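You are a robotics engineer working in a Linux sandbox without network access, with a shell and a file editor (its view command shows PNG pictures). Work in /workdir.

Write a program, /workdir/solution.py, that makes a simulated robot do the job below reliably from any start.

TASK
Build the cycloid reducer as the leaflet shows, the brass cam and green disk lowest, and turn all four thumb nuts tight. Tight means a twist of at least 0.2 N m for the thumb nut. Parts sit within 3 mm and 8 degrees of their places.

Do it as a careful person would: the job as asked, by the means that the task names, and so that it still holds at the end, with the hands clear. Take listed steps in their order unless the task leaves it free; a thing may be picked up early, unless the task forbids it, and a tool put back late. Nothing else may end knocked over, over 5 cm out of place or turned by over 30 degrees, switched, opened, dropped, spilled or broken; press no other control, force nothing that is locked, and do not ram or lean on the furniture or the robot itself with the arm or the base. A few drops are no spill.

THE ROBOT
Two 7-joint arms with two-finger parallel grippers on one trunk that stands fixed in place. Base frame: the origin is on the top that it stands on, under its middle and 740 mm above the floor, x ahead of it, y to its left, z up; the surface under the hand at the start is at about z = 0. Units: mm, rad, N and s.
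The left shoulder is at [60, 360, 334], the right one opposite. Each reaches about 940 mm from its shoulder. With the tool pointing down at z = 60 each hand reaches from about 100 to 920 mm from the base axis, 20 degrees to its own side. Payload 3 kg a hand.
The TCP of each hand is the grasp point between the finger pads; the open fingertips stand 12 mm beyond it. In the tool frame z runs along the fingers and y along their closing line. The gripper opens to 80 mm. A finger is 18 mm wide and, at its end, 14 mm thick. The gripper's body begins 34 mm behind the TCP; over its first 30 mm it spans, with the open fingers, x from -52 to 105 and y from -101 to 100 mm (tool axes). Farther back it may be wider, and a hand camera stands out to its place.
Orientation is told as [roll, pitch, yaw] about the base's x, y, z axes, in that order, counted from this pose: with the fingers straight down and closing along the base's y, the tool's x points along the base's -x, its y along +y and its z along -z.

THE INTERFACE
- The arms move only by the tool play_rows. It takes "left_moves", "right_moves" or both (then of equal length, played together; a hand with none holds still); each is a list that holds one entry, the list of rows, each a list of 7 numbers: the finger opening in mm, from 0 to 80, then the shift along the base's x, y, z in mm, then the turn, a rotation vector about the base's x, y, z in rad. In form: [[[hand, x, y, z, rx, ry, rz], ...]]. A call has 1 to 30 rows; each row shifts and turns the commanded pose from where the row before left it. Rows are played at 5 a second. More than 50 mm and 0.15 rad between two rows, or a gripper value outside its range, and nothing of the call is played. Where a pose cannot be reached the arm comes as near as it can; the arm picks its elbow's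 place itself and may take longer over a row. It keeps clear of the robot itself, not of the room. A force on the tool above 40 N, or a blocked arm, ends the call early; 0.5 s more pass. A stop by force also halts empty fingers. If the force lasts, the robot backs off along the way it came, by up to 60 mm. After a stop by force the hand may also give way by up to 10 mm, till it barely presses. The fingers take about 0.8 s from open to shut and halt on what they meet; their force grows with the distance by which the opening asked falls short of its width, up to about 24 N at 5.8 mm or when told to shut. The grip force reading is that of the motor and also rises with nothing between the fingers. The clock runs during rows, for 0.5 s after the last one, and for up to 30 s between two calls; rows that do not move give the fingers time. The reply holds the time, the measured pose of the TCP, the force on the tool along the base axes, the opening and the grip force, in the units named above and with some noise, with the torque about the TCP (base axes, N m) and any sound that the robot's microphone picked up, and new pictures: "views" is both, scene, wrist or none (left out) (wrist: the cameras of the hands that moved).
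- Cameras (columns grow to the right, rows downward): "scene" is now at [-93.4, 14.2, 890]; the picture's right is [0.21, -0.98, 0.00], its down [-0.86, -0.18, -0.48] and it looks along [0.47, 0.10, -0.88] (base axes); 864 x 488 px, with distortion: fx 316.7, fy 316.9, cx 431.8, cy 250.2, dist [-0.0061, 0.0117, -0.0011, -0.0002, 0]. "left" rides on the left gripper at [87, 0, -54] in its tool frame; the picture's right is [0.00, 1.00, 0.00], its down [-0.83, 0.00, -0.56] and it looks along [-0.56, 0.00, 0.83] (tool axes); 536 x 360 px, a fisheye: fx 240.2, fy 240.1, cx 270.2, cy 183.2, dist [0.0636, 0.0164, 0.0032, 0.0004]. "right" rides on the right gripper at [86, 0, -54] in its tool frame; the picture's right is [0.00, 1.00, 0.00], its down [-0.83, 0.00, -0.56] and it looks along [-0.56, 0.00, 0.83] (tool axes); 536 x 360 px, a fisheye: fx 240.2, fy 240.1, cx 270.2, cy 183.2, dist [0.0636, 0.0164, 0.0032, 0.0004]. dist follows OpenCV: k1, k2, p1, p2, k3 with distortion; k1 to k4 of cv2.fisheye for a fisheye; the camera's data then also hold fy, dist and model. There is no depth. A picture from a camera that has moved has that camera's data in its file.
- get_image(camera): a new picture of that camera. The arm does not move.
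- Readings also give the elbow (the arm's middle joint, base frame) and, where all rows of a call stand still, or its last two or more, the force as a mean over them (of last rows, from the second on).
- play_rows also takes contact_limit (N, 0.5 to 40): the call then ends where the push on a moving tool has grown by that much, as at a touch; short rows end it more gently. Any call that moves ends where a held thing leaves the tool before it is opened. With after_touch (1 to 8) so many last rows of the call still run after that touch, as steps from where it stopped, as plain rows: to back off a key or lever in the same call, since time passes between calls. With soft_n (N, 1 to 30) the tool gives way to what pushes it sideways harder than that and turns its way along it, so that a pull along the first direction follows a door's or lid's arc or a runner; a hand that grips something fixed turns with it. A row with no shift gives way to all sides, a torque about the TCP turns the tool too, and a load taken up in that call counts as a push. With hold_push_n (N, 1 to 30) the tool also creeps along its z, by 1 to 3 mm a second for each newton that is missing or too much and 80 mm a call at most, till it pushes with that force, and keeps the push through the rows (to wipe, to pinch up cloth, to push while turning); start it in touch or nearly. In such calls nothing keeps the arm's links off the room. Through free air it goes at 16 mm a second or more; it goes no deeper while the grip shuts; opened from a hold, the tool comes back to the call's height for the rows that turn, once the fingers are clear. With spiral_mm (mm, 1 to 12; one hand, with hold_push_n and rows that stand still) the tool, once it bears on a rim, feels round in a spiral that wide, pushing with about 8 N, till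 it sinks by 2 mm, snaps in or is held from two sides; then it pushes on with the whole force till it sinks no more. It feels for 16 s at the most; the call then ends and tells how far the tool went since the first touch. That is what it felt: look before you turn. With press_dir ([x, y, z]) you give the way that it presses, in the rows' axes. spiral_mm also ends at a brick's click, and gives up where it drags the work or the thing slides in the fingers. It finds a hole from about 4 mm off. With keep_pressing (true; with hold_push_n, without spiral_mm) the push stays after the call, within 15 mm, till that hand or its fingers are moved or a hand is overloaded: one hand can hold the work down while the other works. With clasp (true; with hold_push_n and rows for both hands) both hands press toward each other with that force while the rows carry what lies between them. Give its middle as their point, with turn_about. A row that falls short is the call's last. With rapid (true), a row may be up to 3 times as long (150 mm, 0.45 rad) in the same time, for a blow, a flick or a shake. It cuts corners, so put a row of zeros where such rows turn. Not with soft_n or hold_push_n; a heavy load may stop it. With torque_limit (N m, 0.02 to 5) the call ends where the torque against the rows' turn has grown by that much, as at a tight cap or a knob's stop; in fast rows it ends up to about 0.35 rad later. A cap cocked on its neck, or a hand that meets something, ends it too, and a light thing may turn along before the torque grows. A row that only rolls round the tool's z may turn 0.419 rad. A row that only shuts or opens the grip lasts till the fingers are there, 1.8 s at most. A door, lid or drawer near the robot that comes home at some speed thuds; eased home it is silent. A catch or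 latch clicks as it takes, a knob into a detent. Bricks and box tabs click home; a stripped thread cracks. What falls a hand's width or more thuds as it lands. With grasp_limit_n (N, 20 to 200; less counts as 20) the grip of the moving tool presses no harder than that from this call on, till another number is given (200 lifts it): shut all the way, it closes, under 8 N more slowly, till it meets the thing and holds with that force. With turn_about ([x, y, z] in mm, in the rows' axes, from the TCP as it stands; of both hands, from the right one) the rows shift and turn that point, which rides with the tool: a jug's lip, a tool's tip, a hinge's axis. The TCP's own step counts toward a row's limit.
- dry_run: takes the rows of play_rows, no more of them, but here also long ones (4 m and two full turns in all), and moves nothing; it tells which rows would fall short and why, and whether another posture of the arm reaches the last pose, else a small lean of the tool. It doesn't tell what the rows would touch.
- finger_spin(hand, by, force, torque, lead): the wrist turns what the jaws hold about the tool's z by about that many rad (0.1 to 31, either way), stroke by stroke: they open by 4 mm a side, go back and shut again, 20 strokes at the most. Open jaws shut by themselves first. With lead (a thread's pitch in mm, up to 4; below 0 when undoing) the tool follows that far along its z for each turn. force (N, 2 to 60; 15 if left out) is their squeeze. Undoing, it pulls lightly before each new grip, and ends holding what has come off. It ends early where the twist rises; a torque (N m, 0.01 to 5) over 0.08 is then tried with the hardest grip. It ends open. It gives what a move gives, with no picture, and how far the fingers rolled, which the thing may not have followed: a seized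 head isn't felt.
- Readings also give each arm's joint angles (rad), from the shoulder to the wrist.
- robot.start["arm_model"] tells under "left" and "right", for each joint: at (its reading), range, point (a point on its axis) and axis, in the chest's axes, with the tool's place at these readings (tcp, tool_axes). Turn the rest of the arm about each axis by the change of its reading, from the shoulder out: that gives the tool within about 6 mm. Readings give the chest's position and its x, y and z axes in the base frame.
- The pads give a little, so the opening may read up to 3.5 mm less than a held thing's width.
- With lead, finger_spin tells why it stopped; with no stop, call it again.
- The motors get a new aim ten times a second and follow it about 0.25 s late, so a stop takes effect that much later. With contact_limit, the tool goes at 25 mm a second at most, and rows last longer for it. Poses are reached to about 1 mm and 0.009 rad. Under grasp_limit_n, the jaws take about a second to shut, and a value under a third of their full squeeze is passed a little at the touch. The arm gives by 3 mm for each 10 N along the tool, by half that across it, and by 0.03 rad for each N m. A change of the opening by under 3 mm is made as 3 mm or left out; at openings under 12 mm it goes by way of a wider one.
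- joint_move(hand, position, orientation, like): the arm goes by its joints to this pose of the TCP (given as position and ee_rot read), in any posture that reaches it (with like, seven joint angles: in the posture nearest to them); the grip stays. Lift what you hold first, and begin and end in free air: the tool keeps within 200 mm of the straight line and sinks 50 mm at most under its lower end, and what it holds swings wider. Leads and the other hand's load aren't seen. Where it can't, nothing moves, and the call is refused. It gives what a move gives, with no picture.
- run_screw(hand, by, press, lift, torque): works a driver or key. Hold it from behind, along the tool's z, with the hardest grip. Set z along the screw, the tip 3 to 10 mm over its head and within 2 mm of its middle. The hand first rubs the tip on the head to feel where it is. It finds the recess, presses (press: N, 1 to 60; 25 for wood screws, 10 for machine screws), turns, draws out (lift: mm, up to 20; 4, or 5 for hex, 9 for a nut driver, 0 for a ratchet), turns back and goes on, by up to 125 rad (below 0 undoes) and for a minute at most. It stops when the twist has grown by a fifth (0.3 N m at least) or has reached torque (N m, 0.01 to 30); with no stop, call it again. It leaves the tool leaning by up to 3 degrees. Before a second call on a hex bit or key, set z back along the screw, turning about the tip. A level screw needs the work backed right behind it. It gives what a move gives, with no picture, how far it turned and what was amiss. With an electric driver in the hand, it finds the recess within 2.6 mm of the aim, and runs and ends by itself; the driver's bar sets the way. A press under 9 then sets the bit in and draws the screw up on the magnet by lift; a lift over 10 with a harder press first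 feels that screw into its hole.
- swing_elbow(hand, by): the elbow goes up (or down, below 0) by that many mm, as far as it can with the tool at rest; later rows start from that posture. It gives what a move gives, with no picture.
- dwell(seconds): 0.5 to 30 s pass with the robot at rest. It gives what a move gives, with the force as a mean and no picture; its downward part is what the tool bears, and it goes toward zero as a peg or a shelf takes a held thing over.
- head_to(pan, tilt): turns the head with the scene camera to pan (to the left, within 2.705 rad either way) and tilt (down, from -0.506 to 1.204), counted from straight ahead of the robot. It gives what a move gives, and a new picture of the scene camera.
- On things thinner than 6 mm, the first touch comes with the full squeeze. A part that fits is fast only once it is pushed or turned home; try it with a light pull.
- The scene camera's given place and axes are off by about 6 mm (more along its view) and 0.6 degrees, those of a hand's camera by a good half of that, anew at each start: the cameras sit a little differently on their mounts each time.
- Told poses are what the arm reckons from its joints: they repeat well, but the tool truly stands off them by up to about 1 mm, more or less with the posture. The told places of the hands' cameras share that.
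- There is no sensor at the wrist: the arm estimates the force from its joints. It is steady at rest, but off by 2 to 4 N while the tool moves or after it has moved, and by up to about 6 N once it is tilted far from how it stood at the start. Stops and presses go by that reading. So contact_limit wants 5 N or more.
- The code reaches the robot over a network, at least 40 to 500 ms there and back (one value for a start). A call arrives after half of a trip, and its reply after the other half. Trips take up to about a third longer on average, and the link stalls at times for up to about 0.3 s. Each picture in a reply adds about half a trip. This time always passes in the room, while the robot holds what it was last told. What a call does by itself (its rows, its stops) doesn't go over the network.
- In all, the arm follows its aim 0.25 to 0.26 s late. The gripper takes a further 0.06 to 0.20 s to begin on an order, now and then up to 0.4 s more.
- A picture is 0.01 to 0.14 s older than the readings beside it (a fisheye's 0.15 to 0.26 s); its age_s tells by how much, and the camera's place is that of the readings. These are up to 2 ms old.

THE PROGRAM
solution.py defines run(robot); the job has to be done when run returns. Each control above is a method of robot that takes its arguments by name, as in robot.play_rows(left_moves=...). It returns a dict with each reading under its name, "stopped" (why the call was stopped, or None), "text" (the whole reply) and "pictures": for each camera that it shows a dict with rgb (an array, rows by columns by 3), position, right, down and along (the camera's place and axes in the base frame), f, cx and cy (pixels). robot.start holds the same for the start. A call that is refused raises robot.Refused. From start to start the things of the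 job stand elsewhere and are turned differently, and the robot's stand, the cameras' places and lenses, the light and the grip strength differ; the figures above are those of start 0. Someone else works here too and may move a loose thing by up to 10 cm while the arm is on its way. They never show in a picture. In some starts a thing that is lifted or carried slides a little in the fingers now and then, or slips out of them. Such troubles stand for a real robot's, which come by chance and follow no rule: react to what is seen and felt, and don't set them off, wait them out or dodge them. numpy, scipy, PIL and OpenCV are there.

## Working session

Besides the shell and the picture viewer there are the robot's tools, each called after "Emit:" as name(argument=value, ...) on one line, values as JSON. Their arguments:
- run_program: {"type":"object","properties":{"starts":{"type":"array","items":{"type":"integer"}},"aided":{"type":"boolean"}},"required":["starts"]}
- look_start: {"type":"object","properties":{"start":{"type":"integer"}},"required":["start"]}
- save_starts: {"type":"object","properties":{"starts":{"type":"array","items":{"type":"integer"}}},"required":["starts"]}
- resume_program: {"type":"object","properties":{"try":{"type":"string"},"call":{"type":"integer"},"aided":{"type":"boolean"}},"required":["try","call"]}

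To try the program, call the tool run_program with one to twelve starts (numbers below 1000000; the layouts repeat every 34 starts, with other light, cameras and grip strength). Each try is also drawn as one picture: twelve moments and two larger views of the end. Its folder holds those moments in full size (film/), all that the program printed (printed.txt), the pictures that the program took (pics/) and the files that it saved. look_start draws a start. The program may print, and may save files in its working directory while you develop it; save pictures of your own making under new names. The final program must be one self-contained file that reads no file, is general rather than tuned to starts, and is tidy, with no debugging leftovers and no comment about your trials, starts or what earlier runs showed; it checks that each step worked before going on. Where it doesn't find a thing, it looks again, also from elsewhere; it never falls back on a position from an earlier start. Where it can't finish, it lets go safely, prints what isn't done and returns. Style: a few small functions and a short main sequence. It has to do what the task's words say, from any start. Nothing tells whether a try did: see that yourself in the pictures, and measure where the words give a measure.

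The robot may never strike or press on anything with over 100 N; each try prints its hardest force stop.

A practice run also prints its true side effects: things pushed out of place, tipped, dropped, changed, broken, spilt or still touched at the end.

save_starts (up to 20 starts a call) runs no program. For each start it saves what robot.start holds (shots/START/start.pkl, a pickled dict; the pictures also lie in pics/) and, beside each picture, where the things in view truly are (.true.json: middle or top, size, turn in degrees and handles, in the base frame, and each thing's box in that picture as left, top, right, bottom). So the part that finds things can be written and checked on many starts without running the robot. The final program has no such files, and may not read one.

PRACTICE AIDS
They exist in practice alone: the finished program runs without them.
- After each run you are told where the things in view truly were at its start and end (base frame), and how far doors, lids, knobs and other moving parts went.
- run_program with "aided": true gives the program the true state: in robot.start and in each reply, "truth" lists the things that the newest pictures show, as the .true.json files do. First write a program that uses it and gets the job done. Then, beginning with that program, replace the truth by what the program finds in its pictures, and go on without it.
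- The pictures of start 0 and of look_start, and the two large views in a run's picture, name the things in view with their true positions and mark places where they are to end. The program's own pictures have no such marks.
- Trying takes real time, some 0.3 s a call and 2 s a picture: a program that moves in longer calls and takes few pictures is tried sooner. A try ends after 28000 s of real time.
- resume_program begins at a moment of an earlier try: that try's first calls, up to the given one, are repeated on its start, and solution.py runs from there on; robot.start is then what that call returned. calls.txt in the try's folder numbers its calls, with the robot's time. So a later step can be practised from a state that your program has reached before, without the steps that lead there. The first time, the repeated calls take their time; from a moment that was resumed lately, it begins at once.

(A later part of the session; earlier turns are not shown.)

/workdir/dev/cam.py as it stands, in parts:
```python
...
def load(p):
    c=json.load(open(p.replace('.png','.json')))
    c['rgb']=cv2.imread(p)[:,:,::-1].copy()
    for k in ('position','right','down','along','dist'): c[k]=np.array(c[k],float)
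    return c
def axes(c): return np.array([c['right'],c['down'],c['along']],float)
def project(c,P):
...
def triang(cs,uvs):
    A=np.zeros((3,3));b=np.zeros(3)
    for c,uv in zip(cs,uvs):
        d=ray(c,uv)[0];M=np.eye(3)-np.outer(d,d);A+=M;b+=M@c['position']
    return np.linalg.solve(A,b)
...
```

View /workdir/pics/a.png

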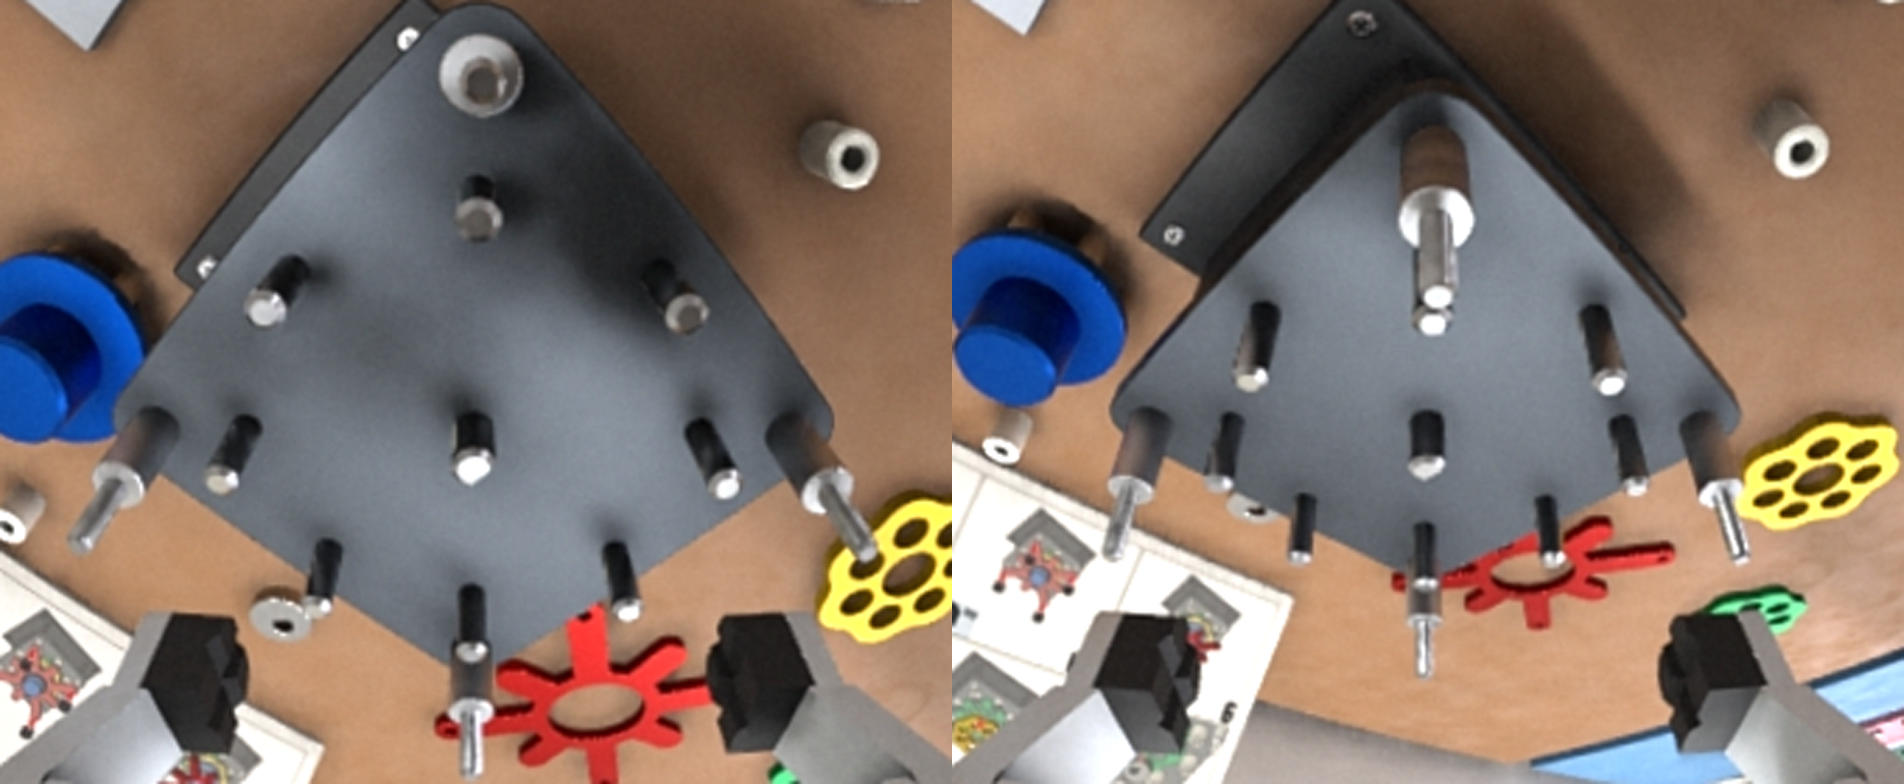

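```bash
cd /workdir; cat > dev/edge.py <<'EOF'
import numpy as np, cv2
from scipy.spatial.transform import Rotation as Rot
from scipy.optimize import least_squares
from cam import *
def ring(x,y,z,r,step=1.5):
    a=np.linspace(0,2*np.pi,max(12,int(2*np.pi*r/step)),endpoint=False)
    return np.c_[x+r*np.cos(a),y+r*np.sin(a),z+0*a],np.c_[-np.sin(a),np.cos(a),0*a]
def sides(x,y,r,z0,z1,eye,n):
    d=eye[:2]-(x,y); L=np.hypot(*d); a0=np.arctan2(d[1],d[0]); h=np.arccos(min(1,r/L))
    z=np.linspace(z0,z1,n)
    P=np.vstack([np.c_[x+r*np.cos(a)+0*z,y+r*np.sin(a)+0*z,z] for a in (a0-h,a0+h)])
    return P,np.tile([0,0,1.],(len(P),1))
def hidden(P,eye,cyl):
    cyl=np.array(cyl,float); d=eye-P
    t0=(cyl[:,3]+.3-P[:,2:3])/d[:,2:3]; t1=(cyl[:,4]-.3-P[:,2:3])/d[:,2:3]
    t0=np.maximum(t0,0)
    o=P[:,None,:2]-cyl[None,:,:2]
    t=-(o*d[:,None,:2]).sum(-1)/(d[:,None,:2]**2).sum(-1)
    t=np.clip(t,t0,np.maximum(t0,t1))
    return ((np.linalg.norm(o+t[...,None]*d[:,None,:2],axis=-1)<cyl[:,2]-.15)&(t1>t0)).any(1)
def search(img,uv,nrm,k):
    s=np.arange(-k-1.5,k+1.51,.5); tg=nrm[:,::-1]*(1,-1); prof=0
    for o in (-1,0,1):
        q=(uv[:,None]+s[None,:,None]*nrm[:,None]+o*tg[:,None]).astype(np.float32)
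        prof=prof+cv2.remap(img,q[...,0],q[...,1],cv2.INTER_CUBIC)/3
    g=np.linalg.norm(prof[:,2:]-prof[:,:-2],axis=-1); s=s[1:-1]
    pk=(g[:,1:-1]>=g[:,2:])&(g[:,1:-1]>g[:,:-2])
    sc=np.where(pk,np.sqrt(g[:,1:-1])*np.exp(-.5*(s[1:-1]/k)**2),0)
    i=sc.argmax(1)+1; r=np.arange(len(i)); a,b,c=g[r,i-1],g[r,i],g[r,i+1]
    off=s[i]+.25*(a-c)/np.minimum(a-2*b+c,-1e-6)
    return off,np.where(sc.max(1)>0,b,0)
EOF
cat > dev/ba.py <<'EOF'
import sys,glob; sys.path.insert(0,'dev')
from edge import *
np.set_printoptions(precision=2,suppress=True,linewidth=170)
names='zp h pr pz pc so por shz sr sz shr shafz'.split()
g0=np.array([68,67,4,91,1.5,57,6.5,98,3,116.5,5,86])
def model(g,eye):
    zp,h,pr,pz,pc,so,por,shz,sr,sz,shr,shafz=g
    E=[];cyl=[]
    t=np.linspace(-55,55,40)
    for k in range(4):
        c,s=np.cos(k*np.pi/2),np.sin(k*np.pi/2)
        E.append((np.c_[h*c-t*s,h*s+t*c,zp+0*t],np.tile([-s,c,0],(40,1))))
    for k in range(8):
        x,y=56*np.cos(k*np.pi/4),56*np.sin(k*np.pi/4)
        E+= [sides(x,y,pr,zp+2,pz-3,eye,8)]
        P,T=ring(0,0,0,1,.4); E.append((P*(pr-pc)+(x,y,pz),T))
        P,T=ring(0,0,0,1,.3); E.append((P*pr+(x,y,zp),T))
        cyl.append((x,y,pr,zp,pz-pc))
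    for x,y in ((so,so),(so,-so),(-so,so),(-so,-so)):
        E+=[sides(x,y,por,zp+2,shz-1,eye,10),sides(x,y,sr,shz+2,sz-2,eye,8)]
        P,T=ring(0,0,0,1,.2); E.append((P*por+(x,y,shz),T)); E.append((P*por+(x,y,zp),T))
        P,T=ring(0,0,0,1,.4); E.append((P*(sr-.8)+(x,y,sz),T))
        cyl+=[(x,y,por,zp,shz),(x,y,sr,shz,sz-1)]
    cyl.append((0,0,5,zp,shafz))
    return np.vstack([e[0] for e in E]),np.vstack([e[1] for e in E]),cyl
fs=[f for f in sorted(glob.glob(sys.argv[1]+'/pics/*t.png')) if '000_' not in f]
V=[load(f) for f in fs]
for v,f in zip(V,fs): v['img']=np.sqrt(v['rgb'].astype(np.float32)+8); v['side']=int('left' in f)
def camof(v,he,d):
    c=dict(v); A=axes(v); x=he+d
    A2=Rot.from_rotvec(x[3:]/100).as_matrix()@A
    c['position']=v['position']+x[:3]@A; c['right'],c['down'],c['along']=A2; return c
def unpack(x): return x[:12],x[12:15],x[15:27].reshape(2,6),x[27:].reshape(-1,6)
x=np.r_[g0,309.5,150,0,np.zeros(12+6*len(V))]
def world(x,i):
    g,b,he,d=unpack(x); c=camof(V[i],he[V[i]['side']],d[i]); R=Rot.from_euler('z',b[2]/100).as_matrix(); o=np.r_[b[:2],0]
    eye=(c['position']-o)@R; P,T,cyl=model(g,eye); return c,P@R.T+o,T@R.T,P,eye,cyl
for it,k in enumerate((7,5,4,3,2.5,2,2,1.5,1.5)):
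    obs=[]
    for i,v in enumerate(V):
        c,W,T,P,eye,cyl=world(x,i); uv=project(c,W); t=project(c,W+T*.1)-uv; n=t[:,::-1]*(1,-1); n/=np.linalg.norm(n,axis=1,keepdims=True)
        ok=~hidden(P,eye,cyl)&(uv[:,1]>4)&(uv[:,1]<310)&(np.hypot(uv[:,0]-270,uv[:,1]-183)<260)&~((uv[:,1]>245)&(abs(abs(uv[:,0]-274)-135)<55))
        off,s=search(v['img'],uv,n,k); ok&=s>.25
        obs.append((ok,(uv+off[:,None]*n)[ok],n[ok],np.minimum(s[ok]/1.0,1)))
    def ri(x,i):
        c,W=world(x,i)[:2]; ok,q,n,w=obs[i]; return ((project(c,W[ok])-q)*n).sum(1)
    for inner in range(3):
        H=np.zeros((len(x),)*2); b=np.zeros(len(x)); al=[]
        for i in range(len(V)):
            r=ri(x,i); idx=list(range(15))+list(range(15+6*V[i]['side'],21+6*V[i]['side']))+list(range(27+6*i,33+6*i))
            J=np.stack([(ri(x+np.eye(len(x))[j]*.01,i)-r)/.01 for j in idx],1)
            w=obs[i][3]/(1+(r/(k/4))**2)**2/ (.5**2) /4
            H[np.ix_(idx,idx)]+=J.T@(J*w[:,None]); b[idx]+=J.T@(w*r); al.append(r)
        sig=np.r_[[.1 if it<3 else 5]*12,20,20,20,[3,3,3,.6,.6,.6]*2,[.5,.5,.5,.15,.15,.15]*len(V)]; x0=np.r_[g0,309.5,150,np.zeros(len(x)-14)]
        H+=np.diag(1/sig**2); b+=(x-x0)/sig**2
        x=x-np.linalg.solve(H,b)
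    print(it,np.median(abs(np.concatenate(al))).round(3),x[:15])
g,b,he,d=unpack(x); print(dict(zip(names,g.round(2).tolist()))); print(he)
for i in range(len(V)): print(V[i]['side'],d[i][:3]@axes(V[i]),d[i][3:]@axes(V[i]))
ims=[]
for i in (2,3):
    c,W,T,P,eye,cyl=world(x,i); im=cv2.resize(V[i]['rgb'],None,fx=3,fy=3,interpolation=cv2.INTER_CUBIC)
    for u in project(c,W[obs[i][0]]): cv2.circle(im,tuple(np.round(u*3+1).astype(int)),1,(0,255,0),-1)
    ims.append(im[0:850,350:1250])
cv2.imwrite('pics/a.png',np.hstack(ims)[:,:,::-1])
EOF
time python3 dev/ba.py runs/007_start0
```

```text
0 1.677 [ 69.55  68.     3.44  90.82   0.74  56.9    6.22  96.76   2.74 116.42   5.    86.   309.82 150.04   0.22]
1 1.05 [ 69.71  68.69   3.5   90.77   0.57  56.79   6.22  96.7    2.75 116.41   5.    86.   309.84 150.03  -0.11]
2 0.805 [ 69.58  68.92   3.56  90.7    0.5   56.74   6.22  96.99   2.76 116.33   5.    86.   309.85 149.97  -0.18]
3 0.626 [ 74.26  69.16   3.59  94.93   0.36  56.87   6.26 100.03   2.79 120.39   5.    86.   309.93 149.97  -0.06]
4 0.529 [ 74.56  69.23   3.63  95.26   0.3   56.91   6.32  99.46   2.81 120.58   5.    86.   309.95 149.96   0.01]
5 0.473 [ 74.65  69.25   3.65  95.46   0.25  56.92   6.36  99.23   2.82 120.66   5.    86.   309.97 149.96   0.01]
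6 0.455 [ 74.71  69.27   3.67  95.64   0.17  56.92   6.37  99.15   2.82 120.72   5.    86.   309.97 149.97   0.01]
7 0.416 [ 74.75  69.28   3.68  95.77   0.12  56.92   6.37  99.13   2.83 120.77   5.    86.   309.97 149.96   0.  ]
8 0.409 [ 74.81  69.27   3.69  95.92   0.06  56.91   6.37  99.16   2.83 120.82   5.    86.   309.97 149.96   0.01]
{'zp': 74.81, 'h': 69.27, 'pr': 3.69, 'pz': 95.92, 'pc': 0.06, 'so': 56.91, 'por': 6.37, 'shz': 99.16, 'sr': 2.83, 'sz': 120.82, 'shr': 5.0, 'shafz': 86.0}
[[-0.67  1.53 -1.91  0.77 -0.48 -0.07]
 [-1.24  2.14 -3.81 -0.61  0.15 -0.35]]
0 [-0.19  0.05 -0.01] [-0.02  0.02 -0.02]
0 [ 0.96 -0.01 -0.06] [-0.   0.1 -0. ]
0 [-0.08 -0.03 -0.02] [ 0.01 -0.01 -0.  ]
0 [-0.46 -0.63 -0.24] [ 0.02  0.01 -0.02]
0 [-0.05 -0.32  0.06] [ 0.01 -0.02  0.01]
0 [ 0.45  0.67 -0.11] [-0.07  0.1   0.04]
0 [ 0.13 -0.26  0.05] [ 0.07  0.02 -0.04]
0 [-0.06 -0.17 -0.17] [ 0.01 -0.01  0.  ]
0 [-0.14 -0.09 -0.29] [ 0.02 -0.02  0.01]
0 [ 0.07 -0.01 -0.16] [-0.01 -0.05 -0.01]
0 [ 0.05 -0.08  0.1 ] [-0.03 -0.    0.02]
1 [0.01 0.1  0.36] [-0.01  0.05 -0.02]
1 [-0.53  0.22 -0.05] [-0.03 -0.06 -0.03]
1 [ 0.02 -0.16  0.05] [ 0.01  0.03 -0.02]
1 [0.33 0.1  0.38] [ 0.01  0.06 -0.05]
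1 [-0.49  0.16  0.06] [-0.01 -0.05  0.08]
1 [ 0.12  0.96 -0.04] [-0.13  0.03 -0.02]
1 [-0.44 -0.19  0.03] [-0.04 -0.05  0.11]
1 [-0.02 -0.56  0.03] [ 0.08  0.01 -0.04]
1 [-0.27 -0.13  0.05] [ 0.03 -0.04 -0.02]
1 [-0.24  0.2  -0.36] [-0.03 -0.08  0.02]
1 [0.82 0.2  0.14] [-0.03  0.11 -0.  ]
real	0m27.687s
user	0m27.667s
sys	0m0.136s
```

View /workdir/pics/a.png

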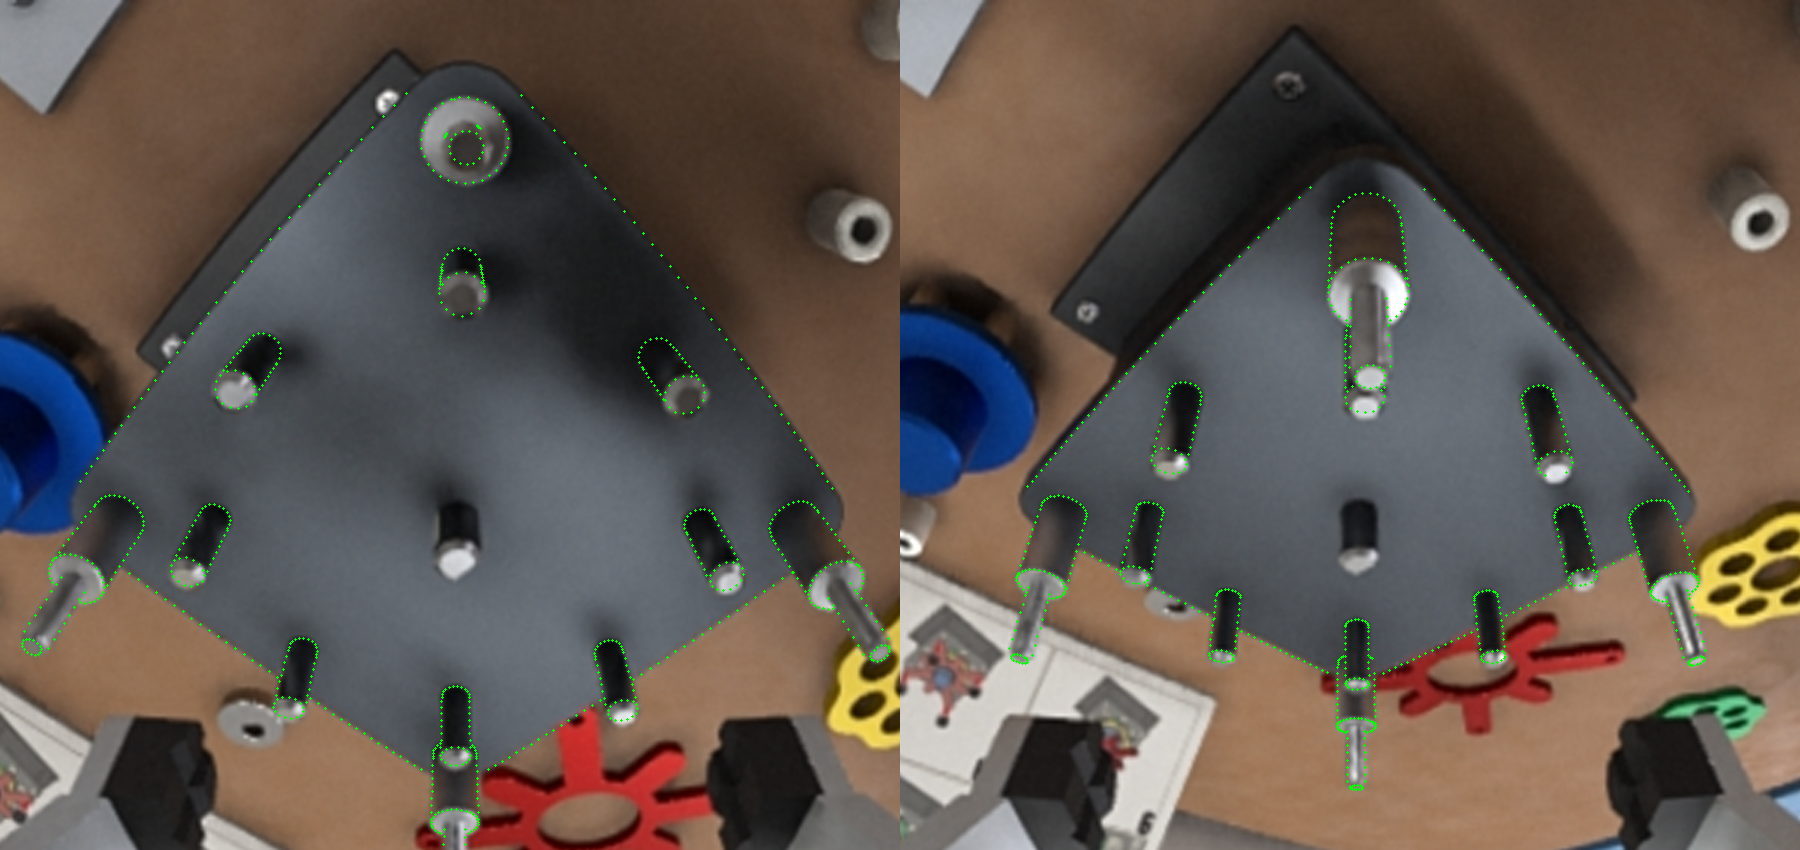

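```bash
cd /workdir
python3 -c "
import cv2,glob,numpy as np
out=[]
for s in ('right','left'):
    fs=sorted(glob.glob(f'runs/00[4567]_start0/pics/*{s}.png'))
    im=np.mean([cv2.imread(f).astype(float) for f in fs],0)
    im=np.clip(255*(im/160)**.7,0,255).astype('uint8')
    a=cv2.resize(np.hstack([im[240:320,120:210],im[240:320,345:435]]),None,fx=9,fy=9,interpolation=cv2.INTER_CUBIC)
    out.append(a)
cv2.imwrite('pics/a.png',np.vstack(out))
"
```

```text
(no output)
```

View /workdir/pics/a.png

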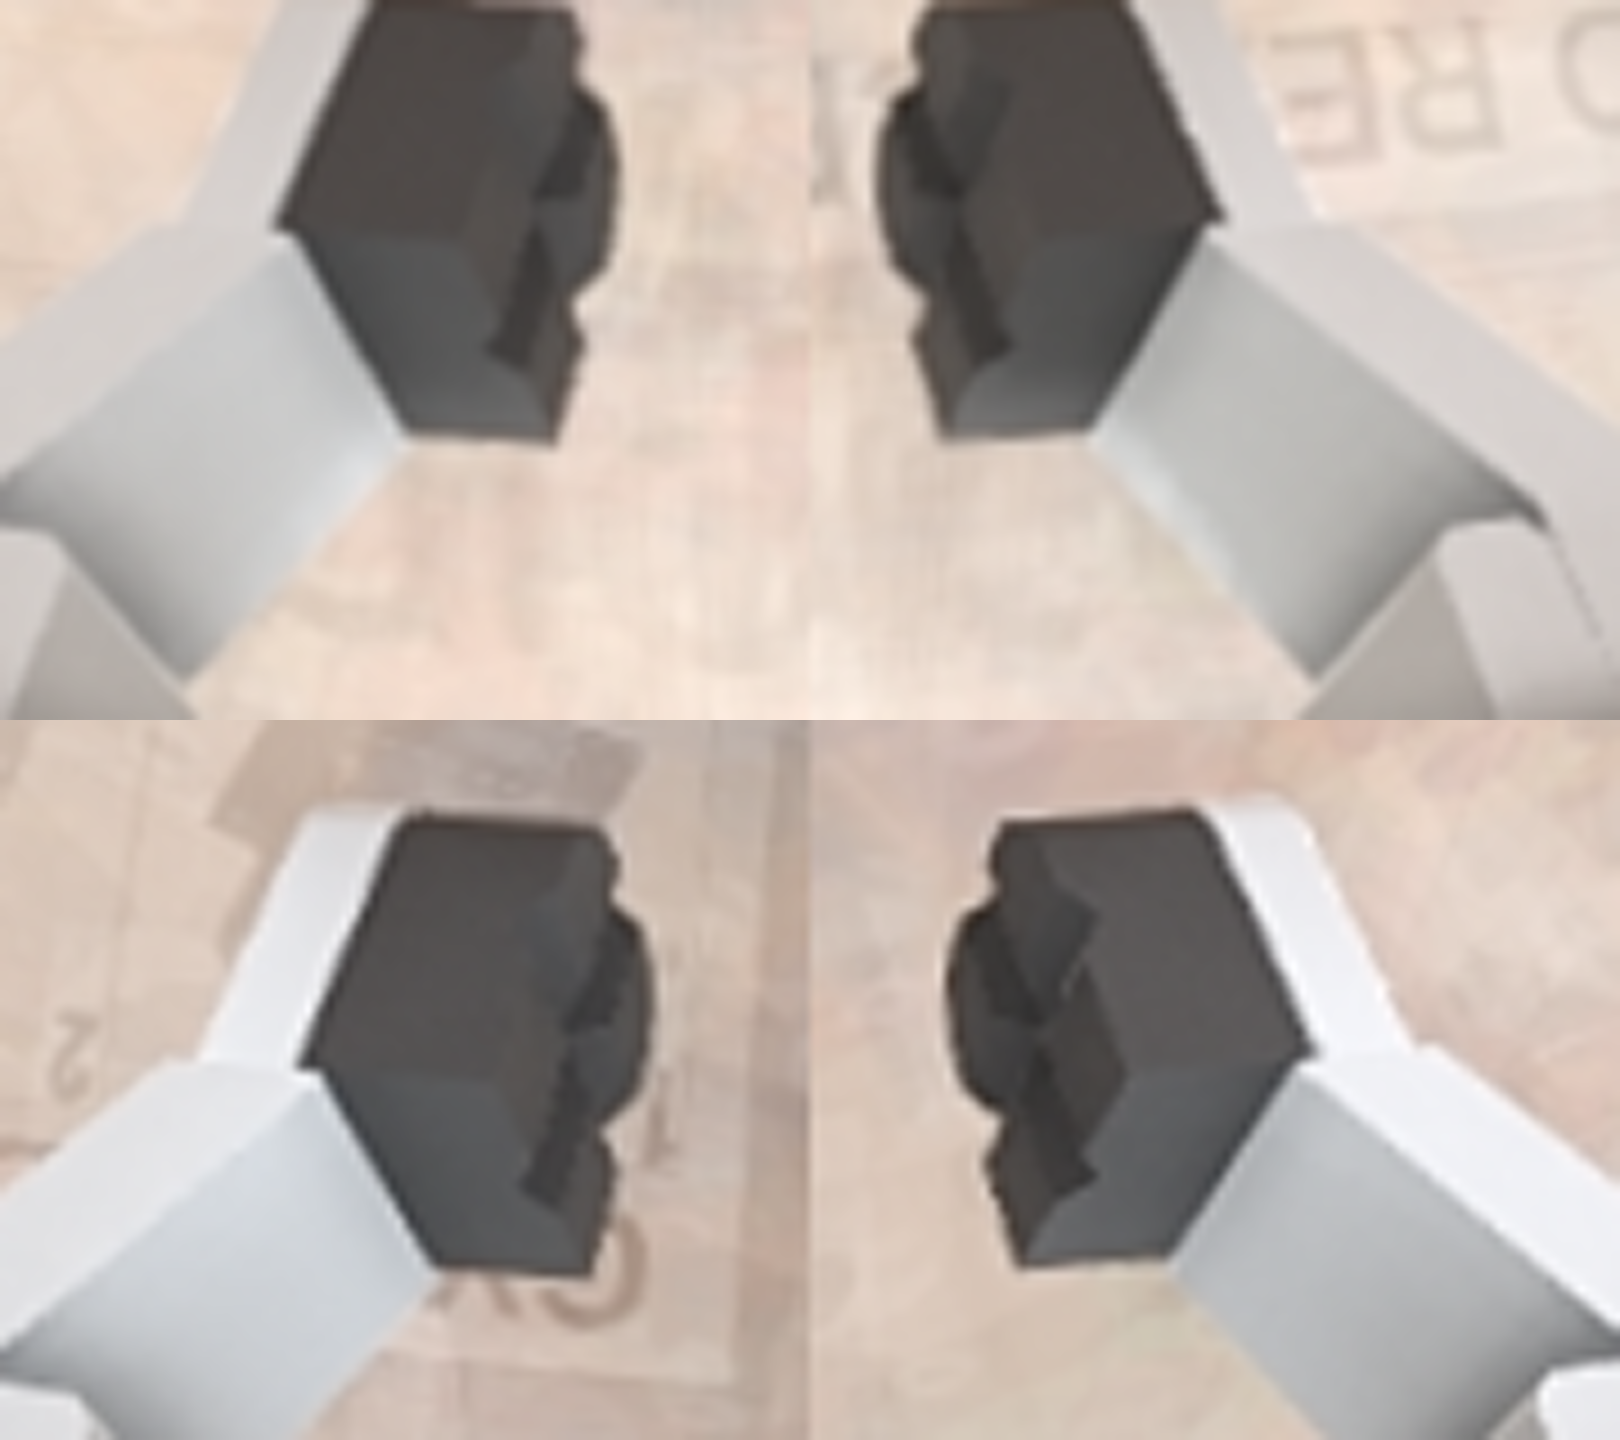

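```bash
cd /workdir; cat > dev/pads.py <<'EOF'
import sys,glob,pickle; sys.path.insert(0,'dev')
from edge import *
np.set_printoptions(precision=2,suppress=True,linewidth=170)
# corners in zoomed picture -> pixels
def px(p,row): 
    x,y=p; y-=720*row
    return np.array([(x+.5)/9-.5+(120 if x<810 else 345-90),(y+.5)/9-.5+240])
C={'right':(0,[-.67,1.53,-1.91,.77,-.48,-.07],dict(A=((372,0),(1130,0)),B=((570,10),(928,5)),C=((275,226),(1224,218)),C2=((295,235),(1203,230)),D=((407,432),(1090,430)),E=((555,443),(942,440)))),
   'left':(1,[-1.24,2.14,-3.81,-.61,.15,-.35],dict(A=((408,810),(1200,805)),B=((600,826),(1003,822)),C=((298,1064),(1318,1053)),C2=((322,1073),(1296,1063)),D=((438,1268),(1170,1262)),E=((590,1277),(1018,1269))))}
for s,(row,he,pts) in C.items():
    v=load(f'shots/0/pics/000_{s}.png'); d=pickle.load(open('shots/0/start.pkl','rb')); he=np.array(he)
    A=axes(v); v['position']=v['position']+he[:3]@A; v['right'],v['down'],v['along']=Rot.from_rotvec(he[3:]/100).as_matrix()@A
    R=Rot.from_euler('xyz',d[s+'_ee_rot']).as_matrix()@np.diag([-1,1,-1]); p=np.array(d[s+'_position'])
    o=(v['position']-p)@R; print(s,'cam in tool',o)
    for k,(a,b) in pts.items():
        x=8.9 if k in 'A B C C2' else -8.9
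        r=ray(v,[px(a,row),px(b,row)])@R
        print(k,*(o+r*((x-o[0])/r[:,0])[:,None]))
EOF
python3 dev/pads.py
```

```text
right cam in tool [ 86.11  -0.47 -56.14]
A [  8.9  -48.67  11.67] [ 8.9  49.07 11.42]
B [  8.9  -38.11  11.68] [ 8.9  38.33 11.82]
C [  8.9  -48.76  -2.33] [ 8.9  49.04 -2.16]
C2 [  8.9  -47.6   -2.72] [ 8.9  47.75 -2.71]
D [ -8.9  -48.03  -2.04] [-8.9  48.13 -2.22]
E [ -8.9  -40.01  -1.91] [-8.9  40.09 -1.98]
left cam in tool [ 87.36  -1.94 -58.33]
A [  8.9  -48.39   6.91] [ 8.9  49.88  6.27]
B [  8.9  -38.24   6.58] [ 8.9  39.23  6.09]
C [  8.9  -48.82  -8.22] [ 8.9  50.25 -8.71]
C2 [  8.9  -47.51  -8.56] [ 8.9  48.97 -9.1 ]
D [ -8.9  -47.74  -8.19] [-8.9  49.08 -8.9 ]
E [ -8.9  -39.74  -7.89] [-8.9  40.97 -8.32]
```

```bash
cd /workdir; sed -i 's/for i in (2,3):/print([np.median(abs(a)).round(2) for a in al])\nfor i in (13,12):/' dev/ba.py; python3 dev/ba.py runs/007_start0 | tail -1
```

```text
[np.float64(0.28), np.float64(0.39), np.float64(0.25), np.float64(0.31), np.float64(0.27), np.float64(0.32), np.float64(0.28), np.float64(0.27), np.float64(0.25), np.float64(0.29), np.float64(0.28), np.float64(0.55), np.float64(0.77), np.float64(0.71), np.float64(0.64), np.float64(0.63), np.float64(0.47), np.float64(0.77), np.float64(0.71), np.float64(0.68), np.float64(0.77), np.float64(0.61)]
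```

View /workdir/pics/a.png

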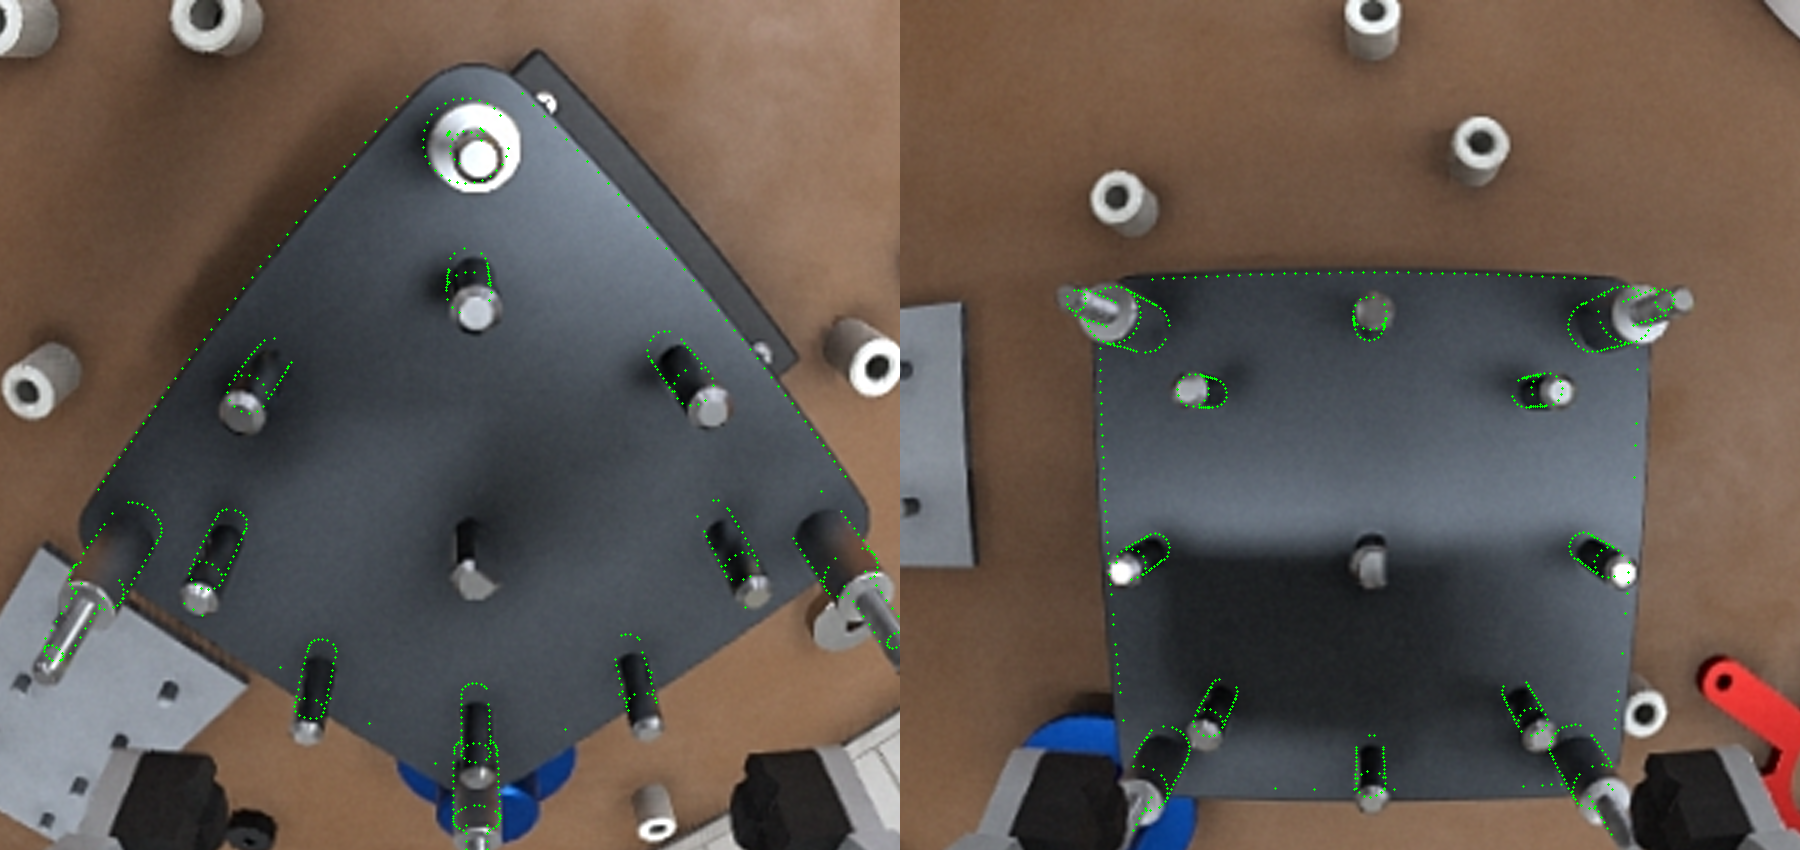

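```bash
cd /workdir; python3 - <<'EOF'
s=open('dev/ba.py').read()
s=s.replace("g0=np.array([68,67,4,91,1.5,57,6.5,98,3,116.5,5,86])","g0=np.array([77,69.3,3.8,98.2,0.1,56.9,6.4,101.4,2.9,123,5,95])")
s=s.replace("np.zeros(12+6*len(V))]\n","np.zeros(12+6*len(V))]\nx[15:27]=[-.67,2.7,-3.7,.77,-.48,-.07,-1.24,.5,-.5,-.61,.15,-.35]\n",1)
s=s.replace("309.5,150,0,np.zeros","310,150,0,np.zeros")
s=s.replace("print([np.median(abs(a)).round(2) for a in al])","print(np.array([np.median(abs(a)).round(2) for a in al]))")
open('dev/ba.py','w').write(s)
EOF
python3 dev/ba.py runs/007_start0 | tail -27
```

```text
8 0.254 [ 77.99  69.37   3.8   99.77  -0.22  56.96   6.4  102.32   2.84 123.92   5.    95.   309.9  149.59  -0.21]
{'zp': 77.99, 'h': 69.37, 'pr': 3.8, 'pz': 99.77, 'pc': -0.22, 'so': 56.96, 'por': 6.4, 'shz': 102.32, 'sr': 2.84, 'sz': 123.92, 'shr': 5.0, 'shafz': 95.0}
[[-0.48  2.89 -4.71  0.85 -0.37 -0.24]
 [-3.03 -0.69 -0.83 -0.1  -0.3  -0.05]]
0 [ 0.03 -0.23  0.06] [0.02 0.03 0.01]
0 [ 0.18 -0.3   0.  ] [0.04 0.02 0.03]
0 [ 0.01 -0.22  0.03] [0.01 0.02 0.01]
0 [ 0.06 -0.2  -0.06] [-0.03  0.12 -0.01]
0 [-0.13 -0.42  0.14] [ 0.03 -0.03  0.01]
0 [-0.08 -0.14  0.02] [ 0.03 -0.01  0.04]
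0 [-0.11 -0.42  0.12] [ 0.08 -0.01 -0.07]
0 [-0.37 -0.49 -0.07] [ 0.03 -0.04 -0.02]
0 [-0.25 -0.17 -0.2 ] [ 0.04 -0.04  0.01]
0 [ 0.18 -0.21 -0.09] [ 0.04 -0.03  0.01]
0 [ 0.15 -0.58  0.16] [ 0.02  0.   -0.01]
1 [-0.04  0.38  0.2 ] [-0.02  0.02 -0.04]
1 [0.2  0.29 0.03] [-0.04  0.    0.  ]
1 [-0.12  0.31  0.19] [ 0.01 -0.04  0.04]
1 [ 0.12  0.63 -1.17] [-0.19 -0.06 -0.09]
1 [-0.12 -0.16 -0.04] [-0.   -0.02  0.07]
1 [-0.06  0.12 -0.08] [-0.01 -0.04  0.01]
1 [-0.28  0.63  0.28] [ 0.05 -0.02  0.01]
1 [-0.12  0.73  0.09] [-0.04 -0.04  0.11]
1 [ 0.08 -0.09  0.02] [ 0.03 -0.01 -0.05]
1 [0.23 0.18 0.18] [-0.02  0.06 -0.01]
1 [0.42 0.35 0.15] [ 0.02  0.04 -0.06]
[0.25 0.33 0.25 0.28 0.24 0.29 0.25 0.21 0.27 0.29 0.23 0.25 0.24 0.23 0.26 0.24 0.27 0.26 0.21 0.25 0.24 0.26]
```

```bash
cd /workdir
sed -i 's/\[-.67,1.53,-1.91,.77,-.48,-.07\]/[-.48,2.89,-4.71,.85,-.37,-.24]/; s/\[-1.24,2.14,-3.81,-.61,.15,-.35\]/[-3.03,-.69,-.83,-.1,-.3,-.05]/' dev/pads.py; python3 dev/pads.py
cat >> dev/cam.py <<'EOF'
HE0={'right':[-.48,2.89,-4.71,.85,-.37,-.24],'left':[-3.03,-.69,-.83,-.1,-.3,-.05]}
def load0(p):
    from scipy.spatial.transform import Rotation as Rot
    v=load(p); he=np.array(HE0['left' if 'left' in p else 'right']); A=axes(v)
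    v['position']=v['position']+he[:3]@A; v['right'],v['down'],v['along']=Rot.from_rotvec(he[3:]/100).as_matrix()@A
    return v
def draw(v,curves,k=4,box=None,gain=1.5):
    im=cv2.resize(np.clip(v['rgb']*gain,0,255).astype('uint8'),None,fx=k,fy=k,interpolation=cv2.INTER_CUBIC)
    for P in curves:
        for u in project(v,P): cv2.circle(im,tuple(np.round((u+.5)*k-.5).astype(int)),1,(0,255,0),-1)
    if box: im=im[box[1]*k:box[3]*k,box[0]*k:box[2]*k]
    return im[:,:,::-1]
EOF
python3 -c "
import sys; sys.path.insert(0,'dev')
from edge import *
x,y=418,49
cur=[ring(x,y,z,r,3)[0] for z,r in ((50,20),(24,37),(18,37))]+[ring(x+29*np.cos(a),y+29*np.sin(a),0,6)[0] for a in np.radians(168)+np.arange(7)*2*np.pi/7]
a=draw(load0('runs/005_start0/pics/025_right.png'),cur,5,(200,110,340,250))
b=draw(load0('runs/005_start0/pics/033_right.png'),cur,5,(396,10,536,150))
c=draw(load0('runs/005_start0/pics/025_right.png'),[],5,(330,130,470,270),2.5)
cv2.imwrite('pics/a.png',np.hstack([a,b,c]))
"
```

```text
right cam in tool [ 86.55  -0.28 -59.22]
A [  8.9  -48.94   8.96] [ 8.9  49.3   8.53]
B [  8.9  -38.3    8.95] [ 8.9  38.52  8.95]
C [  8.9  -49.04  -5.12] [ 8.9  49.27 -5.1 ]
C2 [  8.9  -47.87  -5.52] [ 8.9  47.98 -5.65]
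D [ -8.9  -48.28  -4.91] [-8.9  48.29 -5.2 ]
E [ -8.9  -40.21  -4.79] [-8.9  40.22 -4.95]
left cam in tool [ 88.03  -3.73 -54.27]
A [  8.9  -49.71  10.74] [ 8.9  49.02 10.31]
B [  8.9  -39.57  10.44] [ 8.9  38.25 10.11]
C [  8.9  -50.22  -4.35] [ 8.9  49.42 -4.74]
C2 [  8.9  -48.91  -4.7 ] [ 8.9  48.11 -5.13]
D [ -8.9  -49.03  -4.44] [-8.9  48.24 -5.1 ]
E [ -8.9  -41.03  -4.13] [-8.9  40.05 -4.52]
```

View /workdir/pics/a.png

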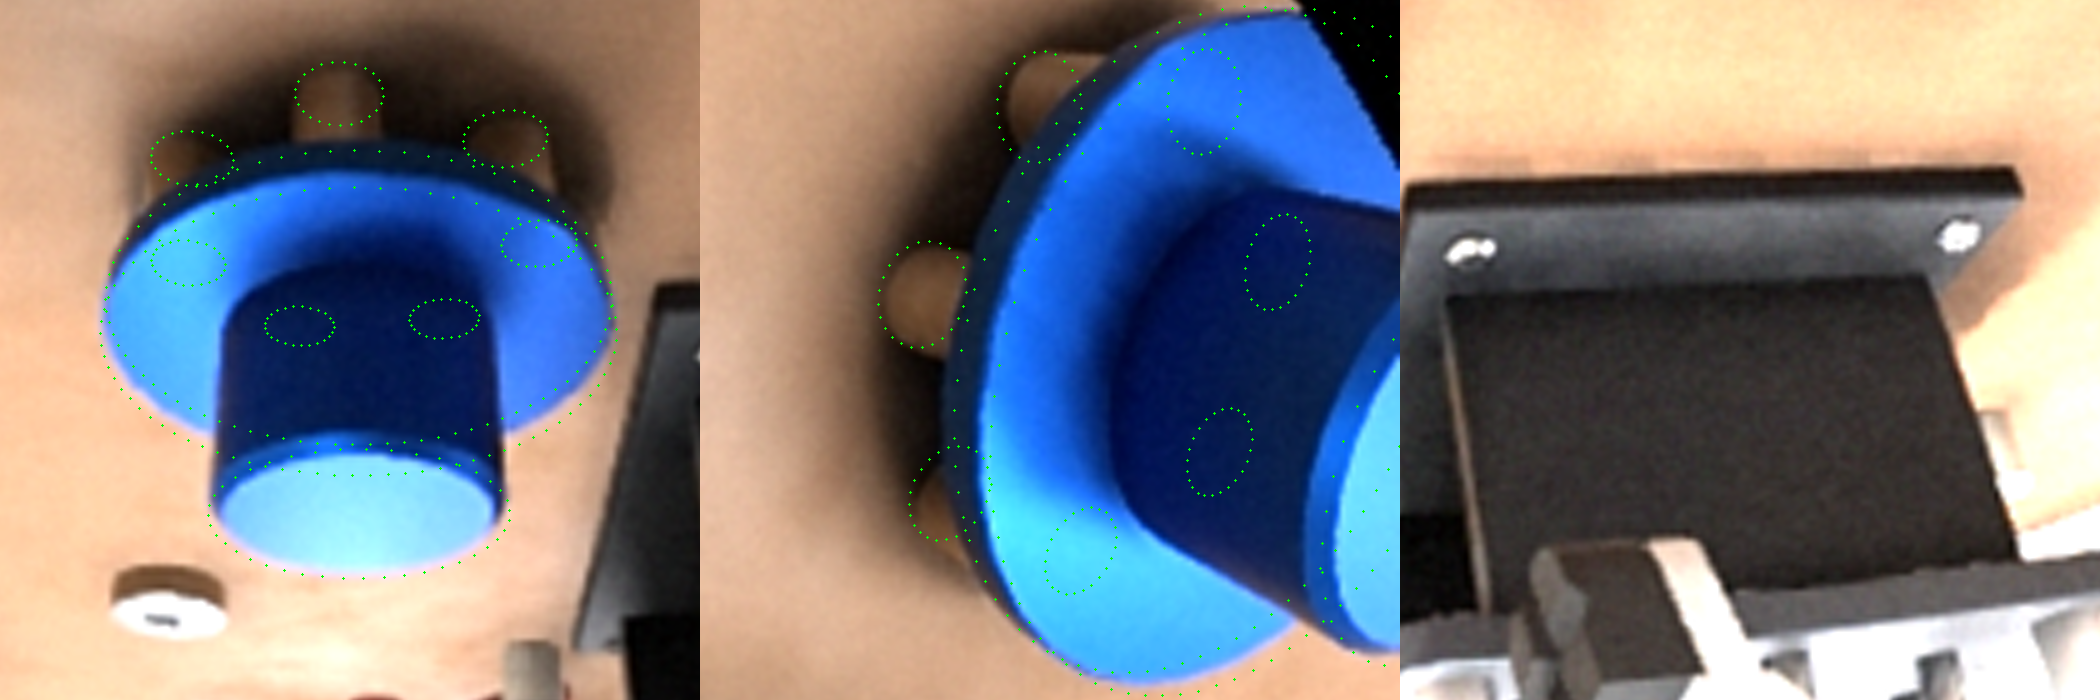

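```bash
cd /workdir; python3 -c "
import sys; sys.path.insert(0,'dev')
from edge import *
def plane(v,o,ex,ey,w,h,res,gain=1.3,step=20):
    X,Y=np.meshgrid(np.arange(w[0],w[1],res),np.arange(h[1],h[0],-res))
    P=np.array(o)+X[...,None]*np.array(ex)+Y[...,None]*np.array(ey)
    uv=project(v,P).astype(np.float32); im=np.clip(cv2.remap(v['rgb'],uv[...,0],uv[...,1],cv2.INTER_CUBIC)*gain,0,255).astype('uint8')
    for x in range(w[0],w[1],step):
        u=int((x-w[0])/res); cv2.line(im,(u,0),(u,2000),(0,200,0),1); cv2.putText(im,str(x),(u+2,12),0,.4,(255,0,0),1)
    for y in range(h[0],h[1],step):
        u=int((h[1]-y)/res); cv2.line(im,(0,u),(2000,u),(0,200,0),1); cv2.putText(im,str(y),(2,u-2),0,.4,(255,0,0),1)
    return im[:,:,::-1]
v=load0('runs/006_start0/pics/015_left.png')
a=plane(v,(400,0,250),(-1,0,0),(0,0,1),(-100,120),(-20,260),.4)
b=plane(load0('runs/006_start0/pics/018_left.png'),(400,0,250),(-1,0,0),(0,0,1),(-120,120),(-20,260),.4)
c=plane(v,(0,0,0),(-1,0,0),(0,0,1),(-120,120),(-20,260),.4,2)
cv2.imwrite('pics/a.png',np.hstack([a,b,c]))
v=load0('runs/006_start0/pics/022_left.png'); w=load0('runs/006_start0/pics/024_left.png')
np.set_printoptions(precision=0,suppress=True)
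f=lambda x,y:(535-x,359-y)
print('clamp corners',triang([v,w],[f(1298-1072,551-360),f(190,876-720)]),triang([v,w],[f(1322-1072,563-360),f(231,905-720)]),triang([v,w],[f(1360-1072,510-360),f(309,780-720)]))
v=load0('runs/005_start0/pics/035_right.png'); print('rack',onz(v,[(654-536,871-720),(943-536,871-720)],6),onz(v,[(690-536,901-720),(758-536,901-720),(835-536,900-720),(908-536,901-720),(766-536,959-720)],18))
v=load0('runs/005_start0/pics/025_right.png'); print('foot',onz(v,[(330+(1410-1400)/5,130+200/5),(330+(2020-1400)/5,130+195/5)],6), onz(v,[(330+(1450-1400)/5,130+298/5),(330+(1925-1400)/5,130+277/5)],6))
s=load('shots/0/pics/000_scene.png'); print('table',onz(s,[(283,137),(618,193),(640,463),(152,343)],0)); print('floor/wall',onz(s,[(668,335),(735,480)],-740))
"
```

```text
clamp corners [ 69. -27.  97.] [72. 18. 92.] [-85.   5. 119.]
rack [[ 230. -197.    6.]
 [ 231.   -1.    6.]] [[ 246. -168.   18.]
 [ 247. -123.   18.]
 [ 246.  -76.   18.]
 [ 247.  -28.   18.]
 [ 299. -123.   18.]]
foot [[369.  64.   6.]
 [249.  69.   6.]] [[357.  96.   6.]
 [255.  97.   6.]]
table [[ 764.  805.    0.]
 [ 751. -484.    0.]
 [ -69. -478.    0.]
 [ -62.  809.    0.]]
floor/wall [[  551. -1085.  -740.]
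 [  -21. -1260.  -740.]]
```

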